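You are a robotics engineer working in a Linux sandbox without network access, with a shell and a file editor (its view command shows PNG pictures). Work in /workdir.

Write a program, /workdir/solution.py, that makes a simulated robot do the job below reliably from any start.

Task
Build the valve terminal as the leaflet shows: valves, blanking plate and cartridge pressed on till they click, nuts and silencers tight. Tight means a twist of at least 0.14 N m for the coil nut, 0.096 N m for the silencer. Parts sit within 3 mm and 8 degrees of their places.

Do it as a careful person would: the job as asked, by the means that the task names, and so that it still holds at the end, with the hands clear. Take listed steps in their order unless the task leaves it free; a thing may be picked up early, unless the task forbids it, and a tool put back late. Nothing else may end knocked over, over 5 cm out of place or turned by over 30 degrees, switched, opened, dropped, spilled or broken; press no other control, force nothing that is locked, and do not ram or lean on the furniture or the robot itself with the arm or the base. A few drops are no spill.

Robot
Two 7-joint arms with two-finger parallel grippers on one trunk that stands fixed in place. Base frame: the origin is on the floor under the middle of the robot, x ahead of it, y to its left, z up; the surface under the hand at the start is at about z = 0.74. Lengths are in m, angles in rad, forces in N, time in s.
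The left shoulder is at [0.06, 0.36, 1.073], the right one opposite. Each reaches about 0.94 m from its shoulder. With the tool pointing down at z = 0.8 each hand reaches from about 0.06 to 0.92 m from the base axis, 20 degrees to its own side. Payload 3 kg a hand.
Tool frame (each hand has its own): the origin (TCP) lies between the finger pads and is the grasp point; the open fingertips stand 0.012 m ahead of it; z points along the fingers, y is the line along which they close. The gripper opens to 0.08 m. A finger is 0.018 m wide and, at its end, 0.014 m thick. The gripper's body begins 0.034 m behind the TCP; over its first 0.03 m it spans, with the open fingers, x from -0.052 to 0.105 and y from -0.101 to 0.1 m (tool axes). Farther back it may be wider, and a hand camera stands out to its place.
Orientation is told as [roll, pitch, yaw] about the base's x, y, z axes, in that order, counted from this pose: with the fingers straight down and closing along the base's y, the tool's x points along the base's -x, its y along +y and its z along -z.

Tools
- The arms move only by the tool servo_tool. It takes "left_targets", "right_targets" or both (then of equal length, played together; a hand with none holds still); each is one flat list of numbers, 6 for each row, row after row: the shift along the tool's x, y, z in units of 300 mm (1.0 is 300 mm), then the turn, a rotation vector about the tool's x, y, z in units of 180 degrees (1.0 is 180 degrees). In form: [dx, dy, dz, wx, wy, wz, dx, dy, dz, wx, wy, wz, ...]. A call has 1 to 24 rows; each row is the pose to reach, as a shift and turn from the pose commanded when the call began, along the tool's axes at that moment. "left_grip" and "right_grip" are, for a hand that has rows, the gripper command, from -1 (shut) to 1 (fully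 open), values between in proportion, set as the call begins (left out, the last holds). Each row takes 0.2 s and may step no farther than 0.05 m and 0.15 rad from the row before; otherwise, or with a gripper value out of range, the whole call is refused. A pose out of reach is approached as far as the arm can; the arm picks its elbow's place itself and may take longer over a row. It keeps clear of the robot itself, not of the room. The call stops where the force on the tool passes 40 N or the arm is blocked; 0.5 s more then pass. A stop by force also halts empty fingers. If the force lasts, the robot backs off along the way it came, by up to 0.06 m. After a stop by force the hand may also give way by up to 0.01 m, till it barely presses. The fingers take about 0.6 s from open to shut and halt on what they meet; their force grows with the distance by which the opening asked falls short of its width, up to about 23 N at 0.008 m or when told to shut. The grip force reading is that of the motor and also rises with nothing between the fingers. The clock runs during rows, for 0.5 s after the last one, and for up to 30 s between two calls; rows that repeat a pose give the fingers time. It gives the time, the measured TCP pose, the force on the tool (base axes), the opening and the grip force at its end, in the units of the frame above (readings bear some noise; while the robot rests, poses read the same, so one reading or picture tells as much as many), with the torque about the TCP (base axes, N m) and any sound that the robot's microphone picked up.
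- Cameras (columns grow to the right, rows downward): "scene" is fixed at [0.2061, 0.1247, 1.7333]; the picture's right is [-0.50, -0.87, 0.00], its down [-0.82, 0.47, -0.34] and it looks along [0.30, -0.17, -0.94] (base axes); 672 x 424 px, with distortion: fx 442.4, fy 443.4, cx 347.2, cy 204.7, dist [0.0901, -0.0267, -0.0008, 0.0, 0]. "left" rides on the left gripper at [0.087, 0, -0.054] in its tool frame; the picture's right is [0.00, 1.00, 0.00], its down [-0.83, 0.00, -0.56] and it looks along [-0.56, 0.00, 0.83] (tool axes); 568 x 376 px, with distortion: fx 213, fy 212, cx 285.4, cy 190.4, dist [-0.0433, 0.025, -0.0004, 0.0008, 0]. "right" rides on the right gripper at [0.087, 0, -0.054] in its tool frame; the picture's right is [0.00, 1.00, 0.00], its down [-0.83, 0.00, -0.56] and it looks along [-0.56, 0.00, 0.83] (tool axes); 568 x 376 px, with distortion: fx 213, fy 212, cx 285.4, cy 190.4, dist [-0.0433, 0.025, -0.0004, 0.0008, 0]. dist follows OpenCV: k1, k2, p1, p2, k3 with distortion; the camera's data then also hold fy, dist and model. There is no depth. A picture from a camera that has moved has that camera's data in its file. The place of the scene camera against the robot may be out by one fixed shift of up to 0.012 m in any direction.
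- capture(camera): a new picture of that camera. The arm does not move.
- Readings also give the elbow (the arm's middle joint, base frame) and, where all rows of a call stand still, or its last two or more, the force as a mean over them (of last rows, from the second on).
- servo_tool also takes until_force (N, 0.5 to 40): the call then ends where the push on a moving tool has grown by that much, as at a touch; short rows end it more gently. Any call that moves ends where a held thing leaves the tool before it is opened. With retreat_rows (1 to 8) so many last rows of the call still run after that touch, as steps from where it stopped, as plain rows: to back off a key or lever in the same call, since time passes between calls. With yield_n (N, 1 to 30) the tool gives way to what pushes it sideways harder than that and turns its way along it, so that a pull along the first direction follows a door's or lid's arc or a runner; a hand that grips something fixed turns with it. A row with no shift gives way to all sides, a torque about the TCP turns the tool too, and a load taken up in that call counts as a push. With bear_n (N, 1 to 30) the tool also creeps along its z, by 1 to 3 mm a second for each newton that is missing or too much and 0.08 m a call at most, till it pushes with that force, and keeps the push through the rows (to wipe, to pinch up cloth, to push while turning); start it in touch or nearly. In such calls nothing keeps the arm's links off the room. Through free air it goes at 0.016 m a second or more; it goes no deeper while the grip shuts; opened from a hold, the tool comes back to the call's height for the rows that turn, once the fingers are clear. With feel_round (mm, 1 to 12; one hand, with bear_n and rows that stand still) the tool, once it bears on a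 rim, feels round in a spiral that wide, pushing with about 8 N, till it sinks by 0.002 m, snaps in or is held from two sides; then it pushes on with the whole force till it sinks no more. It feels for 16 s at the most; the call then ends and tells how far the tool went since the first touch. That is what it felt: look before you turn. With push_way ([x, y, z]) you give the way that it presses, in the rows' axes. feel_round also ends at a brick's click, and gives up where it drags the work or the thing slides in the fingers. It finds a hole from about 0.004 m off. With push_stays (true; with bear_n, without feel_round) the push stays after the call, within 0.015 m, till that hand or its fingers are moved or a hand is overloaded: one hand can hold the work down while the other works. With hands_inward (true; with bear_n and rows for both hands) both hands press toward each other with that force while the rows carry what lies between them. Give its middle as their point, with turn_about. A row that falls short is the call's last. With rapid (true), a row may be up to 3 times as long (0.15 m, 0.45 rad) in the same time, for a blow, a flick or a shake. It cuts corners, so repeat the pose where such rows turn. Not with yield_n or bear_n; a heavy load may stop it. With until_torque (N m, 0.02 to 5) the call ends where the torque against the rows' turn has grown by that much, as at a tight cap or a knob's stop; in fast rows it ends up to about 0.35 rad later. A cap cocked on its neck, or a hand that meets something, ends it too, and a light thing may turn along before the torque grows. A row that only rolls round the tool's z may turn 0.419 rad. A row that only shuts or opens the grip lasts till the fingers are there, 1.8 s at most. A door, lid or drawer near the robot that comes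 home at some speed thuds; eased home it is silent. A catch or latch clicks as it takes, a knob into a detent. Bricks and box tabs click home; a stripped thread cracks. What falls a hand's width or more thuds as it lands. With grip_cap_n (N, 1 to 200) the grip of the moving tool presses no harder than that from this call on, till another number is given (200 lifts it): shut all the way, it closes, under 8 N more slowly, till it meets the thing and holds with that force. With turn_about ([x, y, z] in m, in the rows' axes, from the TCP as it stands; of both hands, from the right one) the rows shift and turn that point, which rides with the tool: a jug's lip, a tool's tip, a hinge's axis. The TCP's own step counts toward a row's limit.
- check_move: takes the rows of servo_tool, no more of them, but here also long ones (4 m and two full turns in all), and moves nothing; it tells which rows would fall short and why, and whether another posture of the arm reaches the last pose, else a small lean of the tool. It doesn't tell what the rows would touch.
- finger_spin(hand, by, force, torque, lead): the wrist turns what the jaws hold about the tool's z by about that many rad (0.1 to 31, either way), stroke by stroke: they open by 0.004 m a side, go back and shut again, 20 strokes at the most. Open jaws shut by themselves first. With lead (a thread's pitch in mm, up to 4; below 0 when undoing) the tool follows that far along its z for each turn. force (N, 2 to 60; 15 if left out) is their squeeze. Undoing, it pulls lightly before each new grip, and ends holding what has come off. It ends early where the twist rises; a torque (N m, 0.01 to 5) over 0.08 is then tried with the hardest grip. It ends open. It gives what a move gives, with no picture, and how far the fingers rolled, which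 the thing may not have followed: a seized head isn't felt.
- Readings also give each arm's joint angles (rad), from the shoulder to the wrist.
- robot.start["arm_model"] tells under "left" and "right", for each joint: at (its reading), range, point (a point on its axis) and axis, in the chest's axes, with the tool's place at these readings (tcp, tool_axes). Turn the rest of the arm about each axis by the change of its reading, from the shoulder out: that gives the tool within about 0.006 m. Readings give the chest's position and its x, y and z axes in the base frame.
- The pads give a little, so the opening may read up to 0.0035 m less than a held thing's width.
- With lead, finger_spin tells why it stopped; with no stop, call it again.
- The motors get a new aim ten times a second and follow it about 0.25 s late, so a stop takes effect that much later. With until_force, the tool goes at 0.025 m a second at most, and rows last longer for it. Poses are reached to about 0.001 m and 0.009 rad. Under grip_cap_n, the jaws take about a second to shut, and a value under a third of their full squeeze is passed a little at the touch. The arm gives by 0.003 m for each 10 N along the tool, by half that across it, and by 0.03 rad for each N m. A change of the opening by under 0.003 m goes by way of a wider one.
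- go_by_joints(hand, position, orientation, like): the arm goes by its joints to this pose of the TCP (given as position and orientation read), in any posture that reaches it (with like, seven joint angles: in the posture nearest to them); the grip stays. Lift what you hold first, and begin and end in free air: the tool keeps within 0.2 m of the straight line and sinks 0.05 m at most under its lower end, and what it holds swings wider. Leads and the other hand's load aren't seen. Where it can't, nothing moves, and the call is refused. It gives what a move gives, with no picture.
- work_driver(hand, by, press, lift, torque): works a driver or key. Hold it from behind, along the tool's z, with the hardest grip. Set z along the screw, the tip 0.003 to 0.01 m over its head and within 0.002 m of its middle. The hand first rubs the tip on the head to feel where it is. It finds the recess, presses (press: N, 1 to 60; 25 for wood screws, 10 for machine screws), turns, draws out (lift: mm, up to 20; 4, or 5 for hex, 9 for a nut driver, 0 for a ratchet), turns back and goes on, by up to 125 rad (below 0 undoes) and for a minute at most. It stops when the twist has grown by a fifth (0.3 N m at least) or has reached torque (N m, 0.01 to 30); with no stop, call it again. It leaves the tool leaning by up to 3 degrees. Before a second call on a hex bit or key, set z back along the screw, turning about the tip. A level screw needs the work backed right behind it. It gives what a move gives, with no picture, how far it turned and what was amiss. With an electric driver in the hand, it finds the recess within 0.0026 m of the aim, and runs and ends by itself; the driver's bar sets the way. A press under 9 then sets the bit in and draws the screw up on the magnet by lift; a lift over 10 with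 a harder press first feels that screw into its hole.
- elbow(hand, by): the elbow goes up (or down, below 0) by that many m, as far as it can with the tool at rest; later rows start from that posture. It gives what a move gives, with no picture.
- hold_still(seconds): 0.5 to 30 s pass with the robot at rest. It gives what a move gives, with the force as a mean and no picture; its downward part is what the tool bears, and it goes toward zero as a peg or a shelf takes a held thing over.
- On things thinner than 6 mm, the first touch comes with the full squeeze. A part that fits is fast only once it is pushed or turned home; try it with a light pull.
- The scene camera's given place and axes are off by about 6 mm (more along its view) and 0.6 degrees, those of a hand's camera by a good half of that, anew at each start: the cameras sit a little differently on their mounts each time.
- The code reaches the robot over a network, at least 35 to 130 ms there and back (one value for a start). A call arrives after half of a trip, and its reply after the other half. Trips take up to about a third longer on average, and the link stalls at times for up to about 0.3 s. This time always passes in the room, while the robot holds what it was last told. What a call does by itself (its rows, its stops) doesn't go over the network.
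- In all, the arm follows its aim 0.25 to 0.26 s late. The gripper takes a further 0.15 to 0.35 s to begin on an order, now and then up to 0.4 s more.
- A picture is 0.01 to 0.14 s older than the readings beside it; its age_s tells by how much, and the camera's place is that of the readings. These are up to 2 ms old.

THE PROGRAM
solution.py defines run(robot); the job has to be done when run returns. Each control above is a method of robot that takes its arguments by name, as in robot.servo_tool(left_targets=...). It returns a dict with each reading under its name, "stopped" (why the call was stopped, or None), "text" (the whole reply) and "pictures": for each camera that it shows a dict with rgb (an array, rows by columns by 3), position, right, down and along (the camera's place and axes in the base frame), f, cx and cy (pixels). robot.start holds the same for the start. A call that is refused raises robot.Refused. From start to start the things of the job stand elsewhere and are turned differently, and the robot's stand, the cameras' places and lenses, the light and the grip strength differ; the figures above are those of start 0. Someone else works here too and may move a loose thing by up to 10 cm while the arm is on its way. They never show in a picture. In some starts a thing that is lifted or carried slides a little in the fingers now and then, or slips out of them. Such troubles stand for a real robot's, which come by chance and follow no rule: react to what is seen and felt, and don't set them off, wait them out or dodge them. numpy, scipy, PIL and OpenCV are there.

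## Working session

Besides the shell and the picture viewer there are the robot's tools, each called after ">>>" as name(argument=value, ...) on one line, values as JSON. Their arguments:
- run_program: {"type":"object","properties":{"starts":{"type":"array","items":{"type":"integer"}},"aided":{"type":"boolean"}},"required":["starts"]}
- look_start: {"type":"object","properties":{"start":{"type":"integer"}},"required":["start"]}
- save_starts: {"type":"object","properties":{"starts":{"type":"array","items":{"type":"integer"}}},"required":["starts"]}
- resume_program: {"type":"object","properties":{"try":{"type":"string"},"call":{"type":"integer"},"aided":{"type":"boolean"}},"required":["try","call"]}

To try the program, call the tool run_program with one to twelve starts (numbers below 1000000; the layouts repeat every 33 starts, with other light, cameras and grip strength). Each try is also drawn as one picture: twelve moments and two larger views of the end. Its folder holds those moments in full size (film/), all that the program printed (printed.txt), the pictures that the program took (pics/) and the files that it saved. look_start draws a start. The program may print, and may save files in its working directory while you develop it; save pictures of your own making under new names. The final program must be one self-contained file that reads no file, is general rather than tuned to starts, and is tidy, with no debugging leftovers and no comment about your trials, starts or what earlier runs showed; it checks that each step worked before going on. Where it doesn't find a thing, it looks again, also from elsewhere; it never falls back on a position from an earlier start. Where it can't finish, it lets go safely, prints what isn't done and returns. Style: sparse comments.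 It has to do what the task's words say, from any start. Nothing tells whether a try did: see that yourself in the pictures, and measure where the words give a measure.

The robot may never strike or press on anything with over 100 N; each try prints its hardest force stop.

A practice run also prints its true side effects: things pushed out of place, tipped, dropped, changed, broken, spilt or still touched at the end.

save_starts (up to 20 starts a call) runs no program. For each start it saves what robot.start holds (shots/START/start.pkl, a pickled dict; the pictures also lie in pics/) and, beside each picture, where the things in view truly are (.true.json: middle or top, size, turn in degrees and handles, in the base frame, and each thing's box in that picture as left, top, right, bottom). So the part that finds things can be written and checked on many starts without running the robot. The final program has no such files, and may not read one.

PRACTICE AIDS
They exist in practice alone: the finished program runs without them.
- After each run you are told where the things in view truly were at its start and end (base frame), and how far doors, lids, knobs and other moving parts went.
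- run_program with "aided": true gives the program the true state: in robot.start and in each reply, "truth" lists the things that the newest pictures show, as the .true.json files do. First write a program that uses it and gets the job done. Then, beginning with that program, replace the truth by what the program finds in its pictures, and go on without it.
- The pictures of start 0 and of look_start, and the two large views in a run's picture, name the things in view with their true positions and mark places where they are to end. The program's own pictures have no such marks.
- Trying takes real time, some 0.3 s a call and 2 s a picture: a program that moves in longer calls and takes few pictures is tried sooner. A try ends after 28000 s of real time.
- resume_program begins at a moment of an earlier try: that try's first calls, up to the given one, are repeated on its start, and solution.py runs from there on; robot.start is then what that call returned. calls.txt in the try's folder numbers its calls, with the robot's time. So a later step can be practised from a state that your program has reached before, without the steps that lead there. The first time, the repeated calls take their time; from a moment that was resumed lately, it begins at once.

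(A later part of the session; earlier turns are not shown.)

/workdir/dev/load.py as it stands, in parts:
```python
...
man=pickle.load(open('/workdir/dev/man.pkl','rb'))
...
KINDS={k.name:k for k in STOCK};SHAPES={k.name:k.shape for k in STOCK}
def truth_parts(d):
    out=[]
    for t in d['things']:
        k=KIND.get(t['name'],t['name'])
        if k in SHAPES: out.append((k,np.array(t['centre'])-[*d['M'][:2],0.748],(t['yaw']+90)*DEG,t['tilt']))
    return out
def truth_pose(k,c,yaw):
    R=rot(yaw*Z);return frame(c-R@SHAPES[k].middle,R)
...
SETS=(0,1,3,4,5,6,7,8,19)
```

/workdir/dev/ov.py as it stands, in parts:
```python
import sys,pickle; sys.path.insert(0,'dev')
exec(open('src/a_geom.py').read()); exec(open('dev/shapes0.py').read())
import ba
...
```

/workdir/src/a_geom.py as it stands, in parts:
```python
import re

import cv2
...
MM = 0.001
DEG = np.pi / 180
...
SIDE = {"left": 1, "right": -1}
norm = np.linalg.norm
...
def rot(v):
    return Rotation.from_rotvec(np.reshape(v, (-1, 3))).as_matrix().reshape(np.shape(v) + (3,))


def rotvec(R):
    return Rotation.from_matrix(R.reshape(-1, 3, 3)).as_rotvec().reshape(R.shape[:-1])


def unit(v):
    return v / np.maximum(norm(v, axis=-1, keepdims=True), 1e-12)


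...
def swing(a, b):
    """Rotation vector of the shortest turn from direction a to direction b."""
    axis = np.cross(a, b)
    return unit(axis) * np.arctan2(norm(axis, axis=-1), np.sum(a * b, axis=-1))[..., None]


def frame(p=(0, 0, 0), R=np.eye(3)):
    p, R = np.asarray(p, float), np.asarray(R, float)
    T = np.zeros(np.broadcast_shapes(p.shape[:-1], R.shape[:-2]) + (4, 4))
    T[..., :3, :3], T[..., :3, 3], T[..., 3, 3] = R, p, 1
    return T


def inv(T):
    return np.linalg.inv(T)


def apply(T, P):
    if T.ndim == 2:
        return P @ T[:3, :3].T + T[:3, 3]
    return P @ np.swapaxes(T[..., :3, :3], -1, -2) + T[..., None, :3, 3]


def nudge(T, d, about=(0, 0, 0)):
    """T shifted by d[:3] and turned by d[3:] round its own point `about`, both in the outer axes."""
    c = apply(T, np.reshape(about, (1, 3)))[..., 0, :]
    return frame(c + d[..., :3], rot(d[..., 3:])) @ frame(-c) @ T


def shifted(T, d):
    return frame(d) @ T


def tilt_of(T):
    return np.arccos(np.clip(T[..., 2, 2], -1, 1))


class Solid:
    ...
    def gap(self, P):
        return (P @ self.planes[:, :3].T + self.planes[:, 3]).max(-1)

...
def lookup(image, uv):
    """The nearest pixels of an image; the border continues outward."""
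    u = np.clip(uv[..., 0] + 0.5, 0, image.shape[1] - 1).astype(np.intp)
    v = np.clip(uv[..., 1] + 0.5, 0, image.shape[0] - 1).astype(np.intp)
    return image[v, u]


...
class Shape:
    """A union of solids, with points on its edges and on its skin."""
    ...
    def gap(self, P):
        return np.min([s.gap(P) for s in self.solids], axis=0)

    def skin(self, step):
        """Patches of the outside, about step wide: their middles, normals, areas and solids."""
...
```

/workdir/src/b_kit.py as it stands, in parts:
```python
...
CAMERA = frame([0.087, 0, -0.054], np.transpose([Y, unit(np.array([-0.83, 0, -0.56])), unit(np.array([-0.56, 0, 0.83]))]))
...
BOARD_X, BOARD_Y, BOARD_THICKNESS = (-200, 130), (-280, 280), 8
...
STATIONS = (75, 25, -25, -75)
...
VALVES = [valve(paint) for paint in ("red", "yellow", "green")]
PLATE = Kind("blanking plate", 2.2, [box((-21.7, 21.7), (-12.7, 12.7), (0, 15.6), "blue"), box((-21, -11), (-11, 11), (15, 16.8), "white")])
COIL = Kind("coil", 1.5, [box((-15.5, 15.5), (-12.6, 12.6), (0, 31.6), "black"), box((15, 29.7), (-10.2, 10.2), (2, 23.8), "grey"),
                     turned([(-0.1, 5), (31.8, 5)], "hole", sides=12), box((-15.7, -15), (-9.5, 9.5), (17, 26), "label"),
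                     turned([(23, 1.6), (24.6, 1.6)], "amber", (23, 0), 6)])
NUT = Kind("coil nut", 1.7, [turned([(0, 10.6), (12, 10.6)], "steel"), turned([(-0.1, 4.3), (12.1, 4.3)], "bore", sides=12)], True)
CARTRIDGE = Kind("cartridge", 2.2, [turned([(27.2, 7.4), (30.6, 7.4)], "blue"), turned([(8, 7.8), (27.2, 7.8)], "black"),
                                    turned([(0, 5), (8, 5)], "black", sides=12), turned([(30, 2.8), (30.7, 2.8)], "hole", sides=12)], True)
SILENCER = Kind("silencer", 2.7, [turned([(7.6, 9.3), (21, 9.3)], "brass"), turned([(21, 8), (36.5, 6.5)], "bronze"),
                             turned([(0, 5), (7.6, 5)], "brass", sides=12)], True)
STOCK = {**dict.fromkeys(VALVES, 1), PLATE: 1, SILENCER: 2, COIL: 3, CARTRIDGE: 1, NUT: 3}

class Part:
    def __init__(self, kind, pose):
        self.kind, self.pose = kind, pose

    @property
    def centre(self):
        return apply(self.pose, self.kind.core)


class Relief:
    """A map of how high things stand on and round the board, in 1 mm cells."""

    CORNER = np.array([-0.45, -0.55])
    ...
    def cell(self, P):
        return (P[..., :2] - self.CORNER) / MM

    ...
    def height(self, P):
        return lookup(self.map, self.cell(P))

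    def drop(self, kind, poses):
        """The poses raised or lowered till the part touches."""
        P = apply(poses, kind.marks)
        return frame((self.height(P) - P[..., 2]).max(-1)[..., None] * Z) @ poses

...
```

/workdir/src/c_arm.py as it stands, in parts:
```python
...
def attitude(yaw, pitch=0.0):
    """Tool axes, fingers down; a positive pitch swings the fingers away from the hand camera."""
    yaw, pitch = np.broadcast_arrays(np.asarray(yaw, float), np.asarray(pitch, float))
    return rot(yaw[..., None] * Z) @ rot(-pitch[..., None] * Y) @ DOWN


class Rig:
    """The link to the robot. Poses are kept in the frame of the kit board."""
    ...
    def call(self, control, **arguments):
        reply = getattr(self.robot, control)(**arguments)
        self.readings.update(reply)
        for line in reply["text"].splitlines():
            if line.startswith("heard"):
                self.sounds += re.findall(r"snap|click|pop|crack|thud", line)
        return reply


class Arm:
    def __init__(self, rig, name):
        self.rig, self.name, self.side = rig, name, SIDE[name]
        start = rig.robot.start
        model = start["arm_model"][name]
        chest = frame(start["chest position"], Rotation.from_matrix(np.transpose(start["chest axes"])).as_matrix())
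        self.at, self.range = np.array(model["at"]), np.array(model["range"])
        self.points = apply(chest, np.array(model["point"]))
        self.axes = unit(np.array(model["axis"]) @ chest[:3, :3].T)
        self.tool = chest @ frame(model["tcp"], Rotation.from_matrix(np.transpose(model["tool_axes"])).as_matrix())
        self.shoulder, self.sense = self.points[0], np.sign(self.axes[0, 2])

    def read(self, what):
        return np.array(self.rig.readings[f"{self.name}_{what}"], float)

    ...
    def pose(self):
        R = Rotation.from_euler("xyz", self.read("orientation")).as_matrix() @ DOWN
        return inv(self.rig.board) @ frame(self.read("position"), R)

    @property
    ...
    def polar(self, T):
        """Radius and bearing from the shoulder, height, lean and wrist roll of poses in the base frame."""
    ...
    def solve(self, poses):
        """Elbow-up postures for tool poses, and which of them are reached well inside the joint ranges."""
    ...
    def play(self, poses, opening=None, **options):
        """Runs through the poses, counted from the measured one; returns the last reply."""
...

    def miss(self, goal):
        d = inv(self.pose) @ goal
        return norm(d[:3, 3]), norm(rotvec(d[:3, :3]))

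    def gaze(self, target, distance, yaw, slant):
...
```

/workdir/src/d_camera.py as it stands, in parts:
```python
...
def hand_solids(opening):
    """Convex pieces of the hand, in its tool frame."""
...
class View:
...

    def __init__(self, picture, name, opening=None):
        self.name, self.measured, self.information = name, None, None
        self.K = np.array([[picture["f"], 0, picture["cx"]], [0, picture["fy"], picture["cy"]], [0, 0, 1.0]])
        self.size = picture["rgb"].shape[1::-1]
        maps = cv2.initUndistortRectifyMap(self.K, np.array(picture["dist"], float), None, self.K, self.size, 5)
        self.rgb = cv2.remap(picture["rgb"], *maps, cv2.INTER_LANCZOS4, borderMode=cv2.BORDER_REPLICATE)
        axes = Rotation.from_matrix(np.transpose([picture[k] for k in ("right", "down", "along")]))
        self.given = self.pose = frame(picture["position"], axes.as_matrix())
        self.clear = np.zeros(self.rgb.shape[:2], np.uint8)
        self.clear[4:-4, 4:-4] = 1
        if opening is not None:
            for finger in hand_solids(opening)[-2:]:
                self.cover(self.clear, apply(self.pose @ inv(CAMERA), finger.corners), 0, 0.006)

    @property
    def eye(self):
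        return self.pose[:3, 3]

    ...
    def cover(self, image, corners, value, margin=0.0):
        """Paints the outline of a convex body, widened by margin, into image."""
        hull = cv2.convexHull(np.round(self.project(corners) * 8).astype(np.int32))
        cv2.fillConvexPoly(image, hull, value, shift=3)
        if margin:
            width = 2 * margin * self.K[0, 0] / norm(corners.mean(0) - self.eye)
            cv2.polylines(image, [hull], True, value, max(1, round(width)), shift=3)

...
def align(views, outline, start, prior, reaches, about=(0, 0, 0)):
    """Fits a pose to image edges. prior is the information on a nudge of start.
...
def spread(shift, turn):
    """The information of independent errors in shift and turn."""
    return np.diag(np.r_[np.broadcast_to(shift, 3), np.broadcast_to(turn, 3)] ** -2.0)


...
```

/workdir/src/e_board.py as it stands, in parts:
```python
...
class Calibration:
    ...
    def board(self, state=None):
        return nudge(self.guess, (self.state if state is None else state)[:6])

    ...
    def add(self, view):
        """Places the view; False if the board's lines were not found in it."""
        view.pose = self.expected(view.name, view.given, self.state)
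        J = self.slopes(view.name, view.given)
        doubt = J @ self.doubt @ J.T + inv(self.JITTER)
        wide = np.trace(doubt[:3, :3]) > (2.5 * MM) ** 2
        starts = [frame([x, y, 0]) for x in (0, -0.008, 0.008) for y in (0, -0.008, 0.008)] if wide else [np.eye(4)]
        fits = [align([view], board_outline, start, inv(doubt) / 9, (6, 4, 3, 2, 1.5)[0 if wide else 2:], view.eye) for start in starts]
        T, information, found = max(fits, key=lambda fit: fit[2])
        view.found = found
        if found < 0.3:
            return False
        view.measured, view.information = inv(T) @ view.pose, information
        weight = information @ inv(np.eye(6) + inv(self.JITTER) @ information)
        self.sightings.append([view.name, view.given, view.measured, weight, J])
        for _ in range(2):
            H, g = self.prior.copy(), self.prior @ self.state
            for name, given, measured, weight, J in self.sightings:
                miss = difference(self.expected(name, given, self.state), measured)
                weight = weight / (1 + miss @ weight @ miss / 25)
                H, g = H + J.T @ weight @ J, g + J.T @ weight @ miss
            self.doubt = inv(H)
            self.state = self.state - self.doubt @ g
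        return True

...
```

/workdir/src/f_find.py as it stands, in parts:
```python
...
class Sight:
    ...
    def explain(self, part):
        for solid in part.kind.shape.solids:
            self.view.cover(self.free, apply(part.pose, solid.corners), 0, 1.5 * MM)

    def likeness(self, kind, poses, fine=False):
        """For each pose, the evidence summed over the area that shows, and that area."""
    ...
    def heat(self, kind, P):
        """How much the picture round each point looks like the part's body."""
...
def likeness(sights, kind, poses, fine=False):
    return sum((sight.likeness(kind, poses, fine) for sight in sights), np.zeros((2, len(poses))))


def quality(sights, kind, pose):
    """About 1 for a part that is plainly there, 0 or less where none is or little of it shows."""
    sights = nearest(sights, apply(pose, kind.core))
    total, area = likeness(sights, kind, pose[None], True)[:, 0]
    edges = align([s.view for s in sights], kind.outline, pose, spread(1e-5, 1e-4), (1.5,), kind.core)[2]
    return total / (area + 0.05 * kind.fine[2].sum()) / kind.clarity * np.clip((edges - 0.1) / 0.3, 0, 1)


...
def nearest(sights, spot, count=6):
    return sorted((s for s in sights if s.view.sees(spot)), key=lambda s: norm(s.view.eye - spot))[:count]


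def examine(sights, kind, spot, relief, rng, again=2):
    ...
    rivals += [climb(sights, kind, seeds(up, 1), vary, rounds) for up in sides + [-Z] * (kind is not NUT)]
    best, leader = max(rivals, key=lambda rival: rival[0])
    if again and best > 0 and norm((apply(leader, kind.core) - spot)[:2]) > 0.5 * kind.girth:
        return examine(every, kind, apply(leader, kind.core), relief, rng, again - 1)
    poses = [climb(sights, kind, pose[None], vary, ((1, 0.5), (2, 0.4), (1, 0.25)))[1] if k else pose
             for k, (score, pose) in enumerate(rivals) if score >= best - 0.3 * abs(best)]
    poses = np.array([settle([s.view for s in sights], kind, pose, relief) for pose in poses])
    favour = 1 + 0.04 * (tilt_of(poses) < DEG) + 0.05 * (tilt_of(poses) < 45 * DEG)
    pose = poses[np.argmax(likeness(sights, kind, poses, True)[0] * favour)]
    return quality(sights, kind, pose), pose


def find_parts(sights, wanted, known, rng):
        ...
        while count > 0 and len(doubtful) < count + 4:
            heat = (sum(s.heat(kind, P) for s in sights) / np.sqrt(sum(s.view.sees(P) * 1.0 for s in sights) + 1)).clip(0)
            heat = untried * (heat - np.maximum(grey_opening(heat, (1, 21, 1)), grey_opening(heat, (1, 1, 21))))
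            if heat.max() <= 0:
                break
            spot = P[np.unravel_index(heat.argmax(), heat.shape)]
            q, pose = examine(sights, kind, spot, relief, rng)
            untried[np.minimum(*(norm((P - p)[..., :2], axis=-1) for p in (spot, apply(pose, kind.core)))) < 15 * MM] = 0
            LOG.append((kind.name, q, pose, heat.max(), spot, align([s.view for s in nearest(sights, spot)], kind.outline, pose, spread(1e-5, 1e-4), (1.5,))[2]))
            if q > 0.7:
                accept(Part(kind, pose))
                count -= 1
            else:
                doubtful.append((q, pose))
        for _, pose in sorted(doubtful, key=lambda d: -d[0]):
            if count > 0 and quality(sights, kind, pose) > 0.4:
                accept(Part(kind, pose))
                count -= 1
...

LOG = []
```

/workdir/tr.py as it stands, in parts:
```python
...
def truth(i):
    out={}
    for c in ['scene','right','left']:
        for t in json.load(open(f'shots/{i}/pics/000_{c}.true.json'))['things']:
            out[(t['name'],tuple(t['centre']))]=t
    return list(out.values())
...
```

```bash
cd /workdir; grep -v -E "^\s*$" runs/010_start58/printed.txt | cut -c1-520 | tail -42
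```

```text
grip | t: 10.4 | p: [0.5629, 0.0418, 0.7897] | o: [0.0, -0.002, 1.571] | F: [-0.1, -0.1, 1.1] | mF: [-0.21, 0.11, 0.04] | T: [0.01, 0.03, 0.03] | width: 0.0084 | ff: 39.0
touch | t: 20.1 | p: [0.7195, -0.0149, 0.8319] | o: [-0.002, 0.002, 0.002] | F: [0.4, 0.9, -0.9] | T: [-0.02, 0.02, 0.0] | width: 0.0084 | ff: 39.1 | stopped in row 6 (right hand): TOUCH
bear | t: 22.9 | p: [0.719, -0.0149, 0.8278] | o: [0.005, 0.0, 0.002] | F: [-12.4, -6.1, 20.7] | mF: [-9.93, -4.47, 16.38] | T: [-0.08, -0.1, -0.01] | width: 0.0084 | ff: 38.9 | heard: snap
grip | t: 33.2 | p: [0.5639, -0.1045, 0.7767] | o: [0.002, 0.0, 0.572] | F: [0.3, 0.1, -0.2] | mF: [0.15, -0.34, 0.11] | T: [-0.02, -0.01, -0.01] | width: 0.0258 | ff: 39.1
touch | t: 44.0 | p: [0.7187, -0.0146, 0.8386] | o: [0.003, -0.003, -0.007] | F: [0.6, 0.7, 0.8] | T: [0.03, 0.02, -0.01] | width: 0.0258 | ff: 38.9 | stopped in row 20 (right hand): TOUCH
grip | t: 52.7 | p: [0.6115, -0.2231, 0.7606] | o: [-0.003, 0.002, 0.005] | F: [-0.4, -0.9, 2.2] | mF: [2.18, -2.27, 11.19] | T: [0.03, 0.03, 0.03] | width: 0.0207 | ff: 38.5 | stopped in row 1 (right hand): the force on the tool passed its limit at 40 N (the readings are from after the stop); the commanded pose is now the measured one
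touch | t: 61.6 | p: [0.719, -0.0148, 0.8543] | o: [0.0, 0.003, 0.005] | F: [-0.2, -0.7, -0.1] | T: [0.0, 0.02, 0.01] | width: 0.0217 | ff: 0.0 | stopped in row 10 (right hand): TOUCH
bear | t: 63.4 | p: [0.7191, -0.0147, 0.8543] | o: [0.0, 0.002, 0.005] | F: [-1.5, 0.0, 3.7] | mF: [-1.35, -0.64, 3.47] | T: [-0.03, 0.01, -0.02] | width: 0.0217 | ff: 0.1
spin | t: 92.4 | p: [0.7187, -0.0149, 0.8545] | o: [0.002, 0.0, 0.003] | F: [0.9, -0.8, -0.1] | mF: [0.04, 0.1, -0.1] | T: [0.0, -0.01, -0.02] | width: 0.0139 | ff: 0.0 | fingers rolled: 6.283 | strokes: 3
   TRUE {'name': 'solenoid coil', 'centre': [0.725, -0.015, 0.826], 'yaw': -89.0, 'tilt': 0, 'foot_top_z': [0.81, 0.842]}
spin | t: 125.8 | p: [0.7187, -0.0152, 0.8544] | o: [0.001, -0.009, 0.744] | F: [0.1, 0.3, -1.2] | T: [0.03, -0.01, 0.0] | width: 0.0064 | ff: 38.9 | fingers rolled: 2.583 | strokes: 4 | stopped: it has come off its thread and is still held
   TRUE {'name': 'solenoid coil', 'centre': [0.726, -0.014, 0.826], 'yaw': -88.0, 'tilt': 0, 'foot_top_z': [0.81, 0.842]}
grip | t: 135.6 | p: [0.5206, -0.1546, 0.78] | o: [0.001, -0.007, -0.002] | F: [-0.6, -0.5, 0.6] | mF: [-0.17, -0.21, 0.05] | T: [-0.01, 0.02, 0.02] | width: 0.0152 | ff: 39.8
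touch | t: 144.2 | p: [0.6588, 0.0101, 0.811] | o: [0.003, -0.003, -0.001] | F: [2.2, -1.0, -3.2] | T: [0.11, -0.01, -0.01] | width: 0.0151 | ff: 38.1 | heard: snap | stopped in row 8 (right hand): TOUCH
bear | t: 147.0 | p: [0.6588, 0.0101, 0.8109] | o: [0.003, -0.007, -0.003] | F: [-3.8, -4.4, 19.2] | mF: [-3.68, -4.28, 17.67] | T: [-0.05, 0.11, -0.02] | width: 0.0151 | ff: 39.5
   TRUE {'name': 'supply cartridge', 'centre': [0.658, 0.01, 0.795], 'yaw': 116.0, 'tilt': 0, 'foot_top_z': [0.779, 0.81]}
grip | t: 156.2 | p: [0.5992, -0.0288, 0.7874] | o: [-0.001, -0.002, 0.002] | F: [0.2, 0.2, 0.7] | mF: [0.1, -0.09, -0.06] | T: [-0.02, 0.03, -0.04] | width: 0.0136 | ff: 39.2
touch | t: 163.7 | p: [0.6574, -0.052, 0.8206] | o: [-0.001, 0.0, 0.001] | F: [-0.5, 0.0, -3.8] | T: [0.03, 0.01, 0.02] | width: 0.0136 | ff: 38.8 | stopped in row 6 (right hand): TOUCH
bear | t: 165.5 | p: [0.6582, -0.0516, 0.8233] | o: [-0.001, -0.002, 0.001] | F: [-3.1, -1.4, 3.2] | mF: [-2.06, -0.88, 4.05] | T: [0.0, 0.07, 0.01] | width: 0.0136 | ff: 38.4
   TRUE {'name': 'silencer', 'centre': [0.659, -0.052, 0.803], 'yaw': 53.0, 'tilt': 0, 'foot_top_z': [0.784, 0.821]}
spin | t: 193.8 | p: [0.6582, -0.0518, 0.8201] | o: [-0.002, 0.0, 0.005] | F: [0.5, 0.5, 0.7] | mF: [0.02, 0.04, -0.06] | T: [0.01, 0.0, 0.01] | width: 0.0227 | ff: 0.0 | fingers rolled: 6.283 | strokes: 4
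   TRUE {'name': 'silencer', 'centre': [0.658, -0.052, 0.799], 'yaw': 55.0, 'tilt': 0, 'foot_top_z': [0.781, 0.818]}
spin | t: 222.3 | p: [0.6578, -0.0517, 0.8192] | o: [-0.009, 0.002, -0.005] | F: [-0.3, -0.1, -0.9] | mF: [-0.11, 0.28, 0.02] | T: [-0.01, 0.01, 0.0] | width: 0.0227 | ff: 0.1 | fingers rolled: 6.283 | strokes: 4
   TRUE {'name': 'silencer', 'centre': [0.658, -0.052, 0.799], 'yaw': 54.0, 'tilt': 0, 'foot_top_z': [0.78, 0.817]}
spin | t: 251.2 | p: [0.6581, -0.0517, 0.8188] | o: [-0.005, 0.004, 0.0] | F: [-0.4, -0.4, -0.1] | mF: [-0.38, -0.04, 0.06] | T: [-0.05, 0.0, 0.05] | width: 0.023 | ff: 0.0 | fingers rolled: 6.283 | strokes: 4
   TRUE {'name': 'silencer', 'centre': [0.658, -0.052, 0.798], 'yaw': 57.0, 'tilt': 0, 'foot_top_z': [0.779, 0.816]}
spin | t: 284.9 | p: [0.6577, -0.0521, 0.8253] | o: [-0.005, 0.007, -0.002] | F: [-0.7, 0.2, -0.2] | mF: [-0.1, -0.06, 0.25] | T: [-0.02, 0.02, -0.01] | width: 0.0234 | ff: 0.1 | fingers rolled: 6.283 | strokes: 4
   TRUE {'name': 'silencer', 'centre': [0.658, -0.052, 0.798], 'yaw': 53.0, 'tilt': 0, 'foot_top_z': [0.779, 0.816]}
spin | t: 320.2 | p: [0.6591, -0.0514, 0.8258] | o: [-0.004, 0.017, 0.616] | F: [0.0, 0.7, 0.7] | mF: [0.03, -0.08, -0.08] | T: [-0.03, 0.02, 0.0] | width: 0.0205 | ff: 0.1 | fingers rolled: 1.1 | strokes: 3 | stopped: the twist at the wrist rose to the torque asked for
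   TRUE {'name': 'silencer', 'centre': [0.658, -0.052, 0.798], 'yaw': 45.0, 'tilt': 0, 'foot_top_z': [0.779, 0.816]}
```

```bash
cd /workdir; df -h . | tail -1; ls runs/013_start0/pics | head -8; head -12 runs/013_start0/calls.txt; python3 - <<'E'
import pickle,cv2,numpy as np,glob
d=pickle.load(open('runs/013_start0/data.pkl','rb'))
f=sorted(glob.glob('runs/013_start0/pics/*left.png'))
print(f[:3]); print([np.abs(cv2.imread(x)[...,::-1].astype(int)-d['log'][0]['pic']['rgb']).max() for x in f[:3]])
print({k:v for k,v in d['log'][0]['pic'].items() if k!='rgb'})
E
cut -c1-170 runs/013_start8/exp.txt | head -24; cat runs/013_start8/printed.txt | cut -c1-600 | tail
```

```text
/dev/vda        252G  2.4G   79G   3% /
000_left.json
000_left.png
000_right.json
000_right.png
000_scene.json
000_scene.png
003_left.json
003_left.png
1 2.6 s servo_tool
2 4.5 s servo_tool
3 4.6 s capture
4 6.9 s servo_tool
5 7.0 s capture
6 9.2 s servo_tool
7 9.3 s capture
8 11.6 s servo_tool
9 11.7 s capture
10 13.4 s servo_tool
11 14.6 s servo_tool
12 14.7 s capture
['runs/013_start0/pics/000_left.png', 'runs/013_start0/pics/003_left.png', 'runs/013_start0/pics/006_left.png']
[np.int64(220), np.int64(0), np.int64(227)]
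{'position': array([0.5208, 0.0101, 0.9777]), 'right': array([-0.8672,  0.4978, -0.0023]), 'down': array([0.3226, 0.5657, 0.7589]), 'along': array([ 0.3791,  0.6575, -0.6512]), 'f': 213.0, 'cx': 285.4, 'cy': 190.4, 'fy': 212.0, 'dist': array([-0.0433,  0.025 , -0.0004,  0.0008,  0.    ]), 'model': 'radial', 'age_s': 0.031}
park right True dt 1.9 miss [1.5 2. ] dq [ 0.149 -0.004 -0.127 -0.004 -0.056  0.004  0.052] None
survey left True dt 1.9 miss [2.469 1.214] dq [ 0.044 -0.002 -0.051  0.01   0.032 -0.009 -0.015] None
survey left True dt 2.3 miss [3.113 4.669] dq [-0.141  0.013  0.241 -0.002 -0.177  0.003  0.073] None
survey left True dt 2.2 miss [2.116 6.731] dq [-0.435  0.087  0.583 -0.003 -0.441 -0.016  0.24 ] None
survey left True dt 2.3 miss [2.077 7.599] dq [-0.635  0.132  0.742 -0.02  -0.527  0.101  0.303] None
over left True dt 4.5 miss [1.655 7.978] dq [-0.167  0.002  0.164  0.004 -0.052 -0.012  0.041] None
down left True dt 1.2 miss [0.7   6.479] dq [-0.231  0.005  0.22   0.01  -0.141 -0.029  0.092] None
up left True dt 1.3 miss [0.866 7.063] dq [-0.218  0.004  0.215  0.007 -0.054 -0.016  0.032] None
over left True dt 3.6 miss [1.772 2.779] dq [-0.596  0.105  0.641 -0.02  -0.447  0.061  0.284] None
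down left True dt 1.2 miss [0.938 5.442] dq [-0.542  0.1    0.571 -0.027 -0.52   0.079  0.334] None
up left True dt 1.3 miss [1.942 5.189] dq [-0.593  0.097  0.641 -0.015 -0.438  0.063  0.278] None
over left True dt 2.2 miss [1.3   6.996] dq [-0.293  0.013  0.297  0.005 -0.168  0.     0.117] None
down left True dt 1.2 miss [0.735 8.647] dq [-0.294  0.023  0.29  -0.006 -0.253  0.013  0.165] None
up left True dt 1.2 miss [2.131 5.581] dq [-0.326  0.026  0.33  -0.006 -0.182  0.01   0.123] None
over left True dt 2.3 miss [2.927 5.006] dq [ 0.032 -0.008 -0.033  0.006  0.021 -0.002 -0.014] None
down left True dt 1.2 miss [1.158 5.835] dq [ 0.034  0.003 -0.035 -0.004  0.028  0.005 -0.017] None
up left True dt 1.2 miss [1.594 3.088] dq [ 0.044 -0.003 -0.045  0.003  0.023  0.    -0.012] None
over left True dt 1.4 miss [1.122 7.703] dq [-0.     0.001 -0.003  0.     0.007  0.002 -0.012] None
down left True dt 1.2 miss [3.283 4.667] dq [ 0.013  0.006 -0.012 -0.015  0.007  0.01   0.003] None
up left True dt 1.3 miss [3.015 5.723] dq [ 0.011 -0.004 -0.019  0.01   0.012 -0.011 -0.006] None
park left True dt 3.2 miss [2.035 7.548] dq [ 0.085 -0.004 -0.077  0.005 -0.028  0.002  0.021] None
survey right True dt 4.2 miss [2.733 2.329] dq [-0.069  0.     0.087  0.005 -0.06   0.002  0.033] None
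survey right True dt 3.0 miss [1.725 4.349] dq [-0.188  0.027  0.354 -0.009 -0.275  0.021  0.105] None
survey right True dt 2.3 miss [1.283 6.378] dq [-0.543  0.15   0.745 -0.005 -0.586 -0.     0.305] None
```

```bash
cd /workdir; python3 - <<'E'
import re
def sub(f,a,b,n=1):
    s=open(f).read(); assert s.count(a)>=1,(f,a); open(f,'w').write(s.replace(a,b,n))
sub('src/a_geom.py','import re\n','import copy\nimport functools\nimport re\n')
sub('src/f_find.py','''            LOG.append((kind.name, q, pose, heat.max(), spot, align([s.view for s in nearest(sights, spot)], kind.outline, pose, spread(1e-5, 1e-4), (1.5,))[2]))
''','')
sub('src/f_find.py','''

LOG = []
''','')
sub('src/f_find.py','''    pose = poses[np.argmax(likeness(sights, kind, poses, True)[0] * favour)]
''','''    favour *= [0.5 + support([s.view for s in sights], kind, pose) for pose in poses]
    pose = poses[np.argmax(likeness(sights, kind, poses, True)[0] * favour)]
''')
sub('src/f_find.py','''def quality(sights, kind, pose):''','''def support(views, kind, pose):
    """The share of the part's outline that the pictures show at this pose."""
    return align(views, kind.outline, pose, spread(1e-5, 1e-4), (1.5,), kind.core)[2]


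def quality(sights, kind, pose):''')
sub('src/f_find.py','''    edges = align([s.view for s in sights], kind.outline, pose, spread(1e-5, 1e-4), (1.5,), kind.core)[2]
''','''    edges = support([s.view for s in sights], kind, pose)
''')
sub('src/e_board.py','''        view.found = found
''','')
sub('src/b_kit.py','''class Part:
    def __init__(self, kind, pose):
        self.kind, self.pose = kind, pose
''','''class Part:
    def __init__(self, kind, pose):
        self.kind, self.pose, self.misses, self.vetted = kind, pose, 0, False
        if kind.round:
            axis = pose[:3, 2] * (-1 if kind is NUT and pose[2, 2] < 0 else 1)
            R = rot(np.arctan2(axis[1], axis[0]) * Z) @ rot(np.arccos(np.clip(axis[2], -1, 1)) * Y)
            self.pose = frame(self.centre - R @ kind.core, R)
''')
sub('src/d_camera.py','''    def __init__(self, picture, name, opening=None):
''','''    def __init__(self, picture, name):
''')
sub('src/d_camera.py','''        if opening is not None:
            for finger in hand_solids(opening)[-2:]:
                self.cover(self.clear, apply(self.pose @ inv(CAMERA), finger.corners), 0, 0.006)
''','''
    def without(self, bodies, margin=1.5 * MM):
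        """The same view with convex bodies, given by their corners, blanked out."""
        view = copy.copy(self)
        view.clear = self.clear.copy()
        for corners in bodies:
            view.cover(view.clear, corners, 0, margin)
        return view
''')
sub('src/b_kit.py','''    @property
    def centre(self):
        return apply(self.pose, self.kind.core)
''','''    @property
    def centre(self):
        return apply(self.pose, self.kind.core)

    @property
    def bodies(self):
        return [apply(self.pose, solid.corners) for solid in self.kind.shape.solids]
''')
sub('src/f_find.py','''        for solid in part.kind.shape.solids:
            self.view.cover(self.free, apply(part.pose, solid.corners), 0, 1.5 * MM)
''','''        for corners in part.bodies:
            self.view.cover(self.free, corners, 0, 1.5 * MM)
''')
sub('src/c_arm.py','''        self.shoulder, self.sense = self.points[0], np.sign(self.axes[0, 2])
''','''        self.shoulder, self.sense = self.points[0], np.sign(self.axes[0, 2])
        self.bias = np.eye(4)
''')
sub('src/c_arm.py','''        return inv(self.rig.board) @ frame(self.read("position"), R)
''','''        return self.bias @ inv(self.rig.board) @ frame(self.read("position"), R)
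''')
sub('src/c_arm.py','''        self.readings.update(reply)
''','''        self.readings.update({f"{name}_mean force": reply[f"{name}_wrist_force"] for name in SIDE if f"{name}_wrist_force" in reply})
        self.readings.update(reply)
''')
sub('src/c_arm.py','''    def miss(self, goal):
        d = inv(self.pose) @ goal
        return norm(d[:3, 3]), norm(rotvec(d[:3, :3]))
''','''    def shift(self, d, rows=2, **options):
        return self.play([shifted(self.pose, d)] * rows, **options)

    def grip(self, opening):
        return self.play([self.pose], opening)

    def miss(self, goal):
        d = inv(self.pose) @ goal
        return norm(d[:3, 3]) + 0.1 * norm(rotvec(d[:3, :3]))

    @property
    def force(self):
        return self.read("mean force") @ self.rig.board[:3, :3]

    @property
    def berth(self):
        """Where the hand waits while the other one works."""
        y, z = self.rig.board[1:3, 3] + (self.side * 0.48, 0.4)
        return inv(self.rig.board) @ frame([0.47, y, z], attitude(0))
''')
E
cat > src/g_plan.py <<'E'


# ---------------------------------------------------------------- planning

SPARE = 9 * MM
TALLEST = 66 * MM


def cloud(solids, step):
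    shape = Shape(solids, 0.7 * step)
    return np.float32(np.vstack([shape.corners, shape.edge[:, 0], shape.skin(step)[0]]))


PALM = np.vstack([cloud(hand_solids(0)[:4], 11 * MM), cloud(hand_solids(0)[4:5], 35 * MM)])
FINGER = cloud(hand_solids(0)[-1:], 7 * MM)
KNUCKLES = np.vstack([solid.corners for solid in hand_solids(0)[:5]])


def fingers(*openings):
    return np.float32(np.vstack([(FINGER + opening / 2 * Y) * [1, side, 1] for opening in openings for side in (-1, 1)]))


def lean_of(tools):
    return np.pi - tilt_of(tools)


def upward(tools):
    """The steepest way up along which the fingers leave a part without touching it."""
    closing = tools[..., :3, 1]
    return unit(Z - closing * closing[..., 2:])


# The point between the pads, how far it lies ahead of the TCP, the width there, the yaws of the hand, and a cost.
ANYHOW, ACROSS, LENGTHWISE = range(0, 360, 15), (0, 180), (90, 270)
HOLDS = {
    **dict.fromkeys(VALVES, [((6, 0, 46), 0, 9, ANYHOW, 0), ((6, 0, 51), 4, 9, ANYHOW, 0.4)]),
    PLATE: [((0, 0, 11), 7, 43.4, LENGTHWISE, 0), ((0, 0, 10), 6, 25.4, ACROSS, 0.2)],
    COIL: [((0, 0, 21), 5, 25.2, ACROSS, 0), ((0, 0, 15), 3, 25.2, ACROSS, 0.5), ((7, 0, 16), 5, 45.2, LENGTHWISE, 1)],
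    NUT: [((0, 0, 6.5), 8, 21.2, ANYHOW, 0), ((0, 0, 8.5), 8, 21.2, ANYHOW, 0.5)],
    CARTRIDGE: [((0, 0, 25), 8, 15.6, ANYHOW, 0), ((0, 0, 18), 6, 15.6, ANYHOW, 0.3)],
    SILENCER: [((0, 0, 29), 7, 14.6, ANYHOW, 0), ((0, 0, 16), 7, 18.6, ANYHOW, 0.3)],
}
TEETER = {**dict.fromkeys(VALVES, 16), PLATE: 28, COIL: 20, NUT: 28, CARTRIDGE: 8, SILENCER: 8}


@functools.cache
def grips(kind):
    """Tool poses in the part's frame that touch it with the pads alone, their widths and their costs."""
    rows = []
    for point, depth, width, yaws, cost in HOLDS[kind]:
        yaw, pitch = (a.ravel() * DEG for a in np.meshgrid(yaws, np.arange(-20, 21) * 7.5))
        for seat, extra in (((0, 0, depth), 0), ((0, 0, 9), 0.6), ((4.5, 0, 8), 1), ((-4.5, 0, 8), 1)):
            tools = frame(np.array(point) * MM, attitude(yaw, pitch)) @ frame(-np.array(seat) * MM)
            hand = np.vstack([PALM[PALM[:, 2] > -50 * MM], fingers((width + 5) * MM)])[::2]
            gaps = np.array([kind.shape.gap(apply(tool, hand)).min() for tool in tools])
            rows += [(tool, width * MM, cost + extra) for tool in tools[gaps > MM]]
    return [np.array(column) for column in zip(*rows)]


class Room:
    """The heights that the hand has to clear: the kit, and a funnel that keeps it off what stands round the board."""

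    def __init__(self, parts):
        self.relief = Relief(parts)
        x, y = (corner + np.arange(n) * MM for corner, n in zip(Relief.CORNER, self.relief.map.shape[::-1]))
        behind = np.where(x > 0.155, np.minimum(1.9 * (x - 0.155), 0.27), -1)
        beside = np.where(abs(y) > 0.322, np.minimum(0.055 + 1.7 * (abs(y) - 0.322), 0.16), -1)
        self.maps = [np.maximum(self.relief.map, np.float32(np.maximum(behind, beside[:, None])))]
        for size in (5, 7, 11):
            self.maps.append(cv2.dilate(self.maps[-1], cv2.getStructuringElement(cv2.MORPH_ELLIPSE, (size, size))))

    def crowding(self, tools, width):
        """A cost for how near things come to the hand, open or shut on that width; inf where they touch it."""
        points = np.vstack([fingers(width, width + SPARE), PALM])
        palm = points[:, 2] < -33 * MM
        costs = np.zeros(len(tools))
        for i in range(0, len(tools), 200):
            P = apply(np.float32(tools[i:i + 200]), points)
            cells = self.relief.cell(P)
            for heights, extra, cost in zip(self.maps[1:], (1, 2.5, 5), (np.inf, 1.2, 0.4)):
                costs[i:i + 200][(P[..., 2] - lookup(heights, cells) < (1.4 + extra * palm) * MM).any(-1)] += cost
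        return costs

    def ceiling(self, tools, points):
        """The height of the TCP at which these points of the hand pass well over everything."""
        P = apply(np.float32(tools), np.float32(points))
        ground = np.maximum(lookup(self.maps[-1], self.relief.cell(P)), TALLEST)
        return float((tools[:, 2, 3] + (ground + 10 * MM - P[..., 2]).max(-1)).max())


def strain(arm, tools):
    """A cost for holding the tool at these poses and rising from them; inf where the arm can't."""
    if not len(tools):
        return np.zeros(0)
    fine = arm.solve(np.concatenate([tools, shifted(tools, 0.06 * Z)]))[1].reshape(2, -1).all(0)
    P = apply(tools, KNUCKLES)
    for other in arm.rig.arms.values():
        fine &= norm((P - apply(inv(arm.rig.board), other.shoulder))[..., :2], axis=-1).min(-1) > 0.13
        if other is not arm:
            fine &= norm((P - other.berth[:3, 3])[..., :2], axis=-1).min(-1) > 0.17
    radius = arm.polar(arm.rig.board @ tools)[:, 0]
    return np.where(fine, (radius / 0.85) ** 4 + (lean_of(tools) / (50 * DEG)) ** 2, np.inf)


class Plan:
    """A part, how an arm takes it and where it puts it."""

    def __init__(self, cost, arm, part, grip, width, goal):
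        self.cost, self.arm, self.part, self.grip, self.width, self.goal = cost, arm, part, grip, width, goal


def crowding(room, tools, widths):
    costs = np.zeros(len(tools))
    for width in np.unique(widths):
        costs[widths == width] = room.crowding(tools[widths == width], width)
    return costs


def takings(part, room, arms, pitch=np.pi):
    """For each arm, the grips by which it can take the part: their poses, widths and costs, cheapest first."""
    poses, widths, costs = grips(part.kind)
    tools = part.pose @ poses
    tips = apply(tools, np.array([(x, y, 12) for x in (-9, 9) for y in (-1, 1)]) * MM)
    keep = (lean_of(poses) <= pitch) & (lean_of(tools) < 66 * DEG) & (abs(tools[:, 2, 1]) < 0.7)
    keep &= (tips[..., 2] > room.relief.height(tips)).all(-1) & ((costs < 0.55) | (tilt_of(part.pose) > 5 * DEG))
    poses, widths, tools = poses[keep], widths[keep], tools[keep]
    costs = costs[keep] + 3 * tools[:, 2, 1] ** 2 + crowding(room, tools, widths)
    slanted = np.isfinite(costs) & (abs(tools[:, 2, 1]) > 0.05)
    costs[slanted] += np.where(np.isinf(crowding(room, shifted(tools[slanted], 0.02 * upward(tools[slanted])), widths[slanted])), np.inf, 0)
    keep = np.isfinite(costs)
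    for arm in arms:
        total = costs[keep] + strain(arm, tools[keep])
        order = np.argsort(total)[:np.isfinite(total).sum()]
        if len(order):
            yield arm, poses[keep][order], widths[keep][order], total[order]


def plan_fit(part, goal, room, arms):
    """The best way to take an upright part straight to its place, or None."""
    if tilt_of(part.pose) > 3 * DEG:
        return None
    plans = []
    for arm, poses, widths, costs in takings(part, room, arms, 23 * DEG):
        goals = np.tile(goal, (len(poses), 1, 1))
        if part.kind.round:
            yaws = np.arctan2(-poses[:, 0, 1], poses[:, 1, 1])
            alike = np.unique(np.round(np.c_[poses[:, 2], widths], 4) + 0.0, axis=0, return_index=True)[1]
            i, spin = (a.ravel() for a in np.meshgrid(alike, np.array(ANYHOW) * DEG))
            poses, widths, costs, goals = poses[i], widths[i], costs[i], goal @ frame(R=rot((spin - yaws[i])[:, None] * Z))
        tools = goals @ poses
        costs = costs + crowding(room, tools, widths) + 4 * lean_of(poses)
        keep = np.isfinite(costs)
        costs[keep] += strain(arm, tools[keep])
        rolls = [arm.polar(arm.rig.board @ T)[:, 5] for T in (part.pose @ poses, tools)]
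        costs += 0.04 * abs(rolls[1] - rolls[0]) + 0.3 * rolls[1] * (part.kind is NUT) + 0.3 * (arm is not arms[0])
        k = costs.argmin()
        plans.append(Plan(costs[k], arm, part, poses[k], widths[k], goals[k]))
    return min((plan for plan in plans if np.isfinite(plan.cost)), key=lambda plan: plan.cost, default=None)


def clearings(room, start, aim, count=10):
    """Free places on the board, spread out, best first."""
    taken = np.uint8(abs(room.relief.map) < MM / 2)
    xs, ys = np.arange(BOARD_X[0] + 35, -75, 10) * MM, np.arange(BOARD_Y[0] + 40, BOARD_Y[1] - 39, 10) * MM
    spots = np.stack(np.broadcast_arrays(xs[:, None], ys, 0), -1).reshape(-1, 3)
    free = lookup(cv2.distanceTransform(taken, cv2.DIST_L2, 3), room.relief.cell(spots)) * MM
    costs = np.where(free > 0.03, 40 * (0.06 - free).clip(0) + 2 * norm(spots - start, axis=1) + 2 * norm(spots - aim, axis=1), np.inf)
    for _ in range(count):
        k = costs.argmin()
        if np.isfinite(costs[k]):
            yield spots[k], costs[k]
        costs[norm(spots - spots[k], axis=1) < 0.05] = np.inf


def plan_rests(part, aim, room, arms):
    """Ways to take a part and stand it on a free place of the board (or at least lay it there), best first."""
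    kind, plans = part.kind, []
    spots, spot_costs = map(np.array, zip(*clearings(room, part.centre, aim), (np.zeros(3), np.inf)))
    leans = np.r_[np.array([0, 0.5, -0.5, 1, -1]) * TEETER[kind], 90, -90] * DEG
    for arm, poses, widths, costs in takings(part, room, arms):
        alike = np.unique(np.round(np.c_[poses[:, 2], widths, poses[:, 0, 1] * (not kind.round)], 4) + 0.0, axis=0, return_index=True)[1]
        i, k = (a.ravel() for a in np.meshgrid(alike, range(len(leans))))
        rests = frame(R=rot(poses[i, :3, 1] * leans[k, None]))
        rests[:, 2, 3] = -apply(rests, kind.shape.corners)[..., 2].min(-1)
        tools = rests @ poses[i]
        total = costs[i] + np.array([0, 0.7, 0.7, 1.8, 1.8, 8, 8])[k] + (lean_of(tools) / (50 * DEG)) ** 2
        total[apply(tools, np.vstack([KNUCKLES, FINGER]))[..., 2].min(-1) < 2.6 * MM] = np.inf
        best = np.argsort(total)[:min(8, np.isfinite(total).sum())]
        n, s, yaw = (a.ravel() for a in np.meshgrid(best, range(len(spots)), np.arange(0, 360, 30) * DEG))
        goals = frame(spots[s], rot(yaw[:, None] * Z)) @ frame(-apply(rests[n], kind.core[None])[:, 0] * [1, 1, 0]) @ rests[n]
        tools = goals @ poses[i[n]]
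        total = total[n] + spot_costs[s] + crowding(room, tools, widths[i[n]]) + 0.3 * (arm is not arms[0])
        keep = np.isfinite(total)
        total[keep] += strain(arm, tools[keep]) + 0.1 * norm(rotvec(goals[keep, :3, :3]), axis=1) * (not kind.round)
        plans += [Plan(total[m], arm, part, poses[i[n[m]]], widths[i[n[m]]], goals[m]) for m in np.flatnonzero(np.isfinite(total))]
    return sorted(plans, key=lambda plan: plan.cost)


def at_rest(kind, pose):
    """Where a part that is let go at this pose comes to rest."""
    if tilt_of(pose) > 45 * DEG:
        return pose
    corners = apply(pose, kind.shape.corners)
    pivot = kind.shape.corners[corners[:, 2] < corners[:, 2].min() + 0.3 * MM].mean(0)
    return nudge(pose, np.r_[0, 0, 0, swing(pose[:3, 2], Z)], pivot)


def twirl(tool, axis, angles):
    """The tool turned clockwise round the upright line through axis."""
    return frame(axis, rot(-np.asarray(angles)[..., None] * Z)) @ frame(-axis) @ tool


def plan_stroke(axis, width, room, arms):
    """The arm, first tool pose and angle of the best stroke for turning a part that is held at the point axis."""
    step, best = 0.1, (0.0, None, None, 0.0)
    angles = np.arange(-25, 26) * step
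    for pitch in (0, 8, -8, 14, -14, 21, -21):
        for arm in arms:
            tool = frame(axis, attitude(0, pitch * DEG)) @ frame(-8 * MM * Z) @ frame(-abs(pitch) * 0.1 * MM * Z)
            roll = arm.polar(arm.rig.board @ frame(axis, attitude(0)))[5]
            tools = twirl(tool, axis, arm.sense * arm.range[6].mean() - roll + angles)
            fine = (room.crowding(tools, width) < 1) & np.isfinite(strain(arm, tools))
            ends = np.flatnonzero(np.diff(np.r_[0, fine, 0])).reshape(-1, 2)
            for first, last in ends:
                angle = (last - 1 - first) * step
                pace = angle / (3.5 + angle * (3 if pitch else 1) + 0.05 * abs(pitch)) * (1 if arm is arms[0] else 0.8)
                if pace > best[0]:
                    best = pace, arm, tools[first], angle
        if best[3] > 2.5:
            break
    return best[1:]
E
cat > dev/t_plan.py <<'E'
exec(open('dev/load.py').read())
from tr import truth
STEPS=([(k,frame(np.array([22,y,38])*MM)) for k,y in zip(VALVES+[PLATE],STATIONS)]+[(COIL,frame(np.array([28,y,62])*MM)) for y in STATIONS[:3]]
 +[(NUT,frame(np.array([28,y,94])*MM)) for y in STATIONS[:3]]+[(CARTRIDGE,frame(np.array([-33,0,31])*MM))]+[(SILENCER,frame(np.array([-33,y,31])*MM)) for y in (62,-62)])
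class R: pass
def layout(i):
    r=R();r.start=pickle.load(open(f'shots/{i}/start.pkl','rb'));rig=Rig(r);M=man[i];rig.board=frame([M[0],M[1],0.748])
    things=truth(i)+(truth(i+33) if i+33<40 else []);parts=[];rel=Relief()
    if i in SETS: things=pickle.load(open(f'data/{i}.pkl','rb'))['things']
    for k,c,yaw,tilt in truth_parts(dict(things=things,M=M)):
        if any(norm(apply(p.pose,p.kind.shape.middle)-c)<0.01 for p in parts): continue
        kind=KINDS[k];T=truth_pose(k,c,yaw)
        if tilt>2:
            C=np.array([nudge(T,np.r_[0,0,0,tilt*DEG*np.cos(a),tilt*DEG*np.sin(a),0],kind.shape.middle) for a in (np.arange(72)*5*DEG if tilt<80 else yaw+np.arange(4)*90*DEG)])
            D=rel.drop(kind,C);T=D[np.abs(D[:,2,3]-C[:,2,3]).argmin()]
        else: T=rel.drop(kind,T)
        parts.append(Part(kind,T))
    return rig,parts
if __name__=='__main__':
  t=time.time()
  for k in STOCK: print(k.name,len(grips(k)[0]),'%.1f'%(time.time()-t))
  print(len(PALM),len(FINGER))
  for i in eval(sys.argv[1]):
    rig,loose=layout(i);arms=list(rig.arms.values());fitted=[];t=time.time();out=[]
    for kind,goal in STEPS:
        c=[p for p in loose if p.kind is kind]
        if not c: fitted.append(Part(kind,goal));continue
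        part=c[0];room=Room([p for p in loose+fitted if p is not part]);tag=''
        plan=plan_fit(part,goal,room,arms)
        if not plan:
            rests=plan_rests(part,goal[:3,3],room,arms)
            for n,r in enumerate(rests[:10]):
                plan=plan_fit(Part(kind,at_rest(kind,r.goal)),goal,room,arms)
                if plan: break
            tag='[%d°,%d rests%s]'%(tilt_of(part.pose)/DEG,len(rests),' #%d c%.1f lean%d'%(n,r.cost,tilt_of(r.goal)/DEG) if rests else ' '+str((part.centre*1000).round()))
        if plan: arms=[plan.arm]+[a for a in arms if a is not plan.arm]
        if tag or not plan or plan.cost>2.5: out.append(kind.name[:3]+tag+('FAIL' if not plan else '%s%.1f/%d'%(plan.arm.name[0],plan.cost,lean_of(plan.grip)/DEG)))
        if kind in (NUT,SILENCER):
            for z in ((100.5,) if kind is NUT else (58,49.5)):
                a,T,ang=plan_stroke(np.r_[goal[:2,3],z*MM],0.021 if kind is NUT else 0.0186,room,arms)
                if kind is SILENCER or ang<4: out.append('<%s %.1f %d>'%(a.name[0],ang,lean_of(T)/DEG+.5) if a else '<NONE>')
        loose.remove(part);fitted.append(Part(kind,goal))
    print(i,man[i][:2],'%.0fs'%(time.time()-t),' '.join(out),flush=True)
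E
python3 dev/t_plan.py "(0,1,3,4,8)"
```

```text
red valve 5852 2.8
yellow valve 5852 5.5
green valve 5852 8.2
blanking plate 656 8.3
silencer 5512 10.5
coil 984 11.0
cartridge 7872 13.5
coil nut 7872 15.3
1205 169
0 [0.641 0.01 ] 12s bla[18°,204 rests #0 c6.3 lean14]r3.5/7 coi[15°,1221 rests #0 c1.1 lean0]r1.2/0 coi[0°,0 rests [-99. -63.  16.]]FAIL coi[0°,1016 rests #9 c1.2 lean0]FAIL <l 1.2 21> <l 1.2 21> <r 1.1 0> <r 0.8 0>
1 [0.741 0.01 ] 17s gre[14°,667 rests #0 c3.4 lean0]l1.6/7 bla[0°,971 rests #0 c1.1 lean0]r3.6/7 coi[0°,1133 rests #9 c1.6 lean0]FAIL coi[18°,1152 rests #9 c1.6 lean0]FAIL coi[0°,0 rests [-80. 297.  -2.]]FAIL <l 1.2 21> <l 1.2 21> <r 1.0 0> <r 1.2 21>
3 [ 0.691 -0.04 ] 12s bla[0°,1257 rests #0 c1.8 lean0]r3.3/7 coi[0°,710 rests #9 c1.1 lean0]FAIL coi[90°,175 rests #9 c10.8 lean89]FAIL coil2.9/15 <l 1.2 21> <l 1.2 21> <r 1.1 0> <r 1.2 21>
4 [ 0.491 -0.04 ] 15s bla[14°,1248 rests #0 c1.6 lean0]r2.7/7 coi[0°,0 rests [126.  24.  16.]]FAIL coi[0°,1276 rests #9 c0.7 lean0]FAIL coi[0°,1327 rests #9 c1.8 lean0]FAIL <r 1.2 21> <r 1.2 21> <l 1.0 0> <l 1.2 21>
8 [0.791 0.01 ] 14s yell2.7/14 gre[0°,657 rests #0 c1.7 lean0]l2.6/15 bla[0°,1031 rests #0 c1.2 lean0]r5.1/15 coil2.8/7 coi[0°,0 rests [ 117. -222.   16.]]FAIL coi[0°,1112 rests #9 c1.3 lean0]FAIL coi[0°,500 rests #0 c2.8 lean0]l2.2/7 <l 2.6 14> <l 1.9 14> coir2.8/15 <r 1.7 21> silr3.8/22 <r 0.9 21> <r 0.9 21> <r 1.1 0> <r 0.8 0>
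```

```bash
cd /workdir; cat > tmp/dbg.py <<'E'
__name__='x'
exec(open('dev/t_plan.py').read())
room=Room([Part(k,g) for k,g in STEPS[:5]])
tool=STEPS[5][1]@frame([0,0,.026],attitude(0))
print(room.crowding(tool[None],.0252))
pts=np.vstack([fingers(.0252,.0342),PALM]);P=apply(tool,pts);g=P[:,2]-lookup(room.maps[1],room.relief.cell(P));print(P[g.argmin()]*1000,g.min())
room=Room([Part(k,g) for k,g in STEPS])
c=room.relief.cell(np.array([-.08,-.13])).astype(int)
cv2.imwrite('tmp/relief.png',cv2.resize(np.uint8(np.clip(room.maps[0][c[1]:c[1]+260,c[0]:c[0]+160]*2000+20,0,255)),None,fx=3,fy=3,interpolation=0))
E
python3 tmp/dbg.py
```

```text
[inf]
[18.475 60.3   92.1  ] -0.00149999744072557
```

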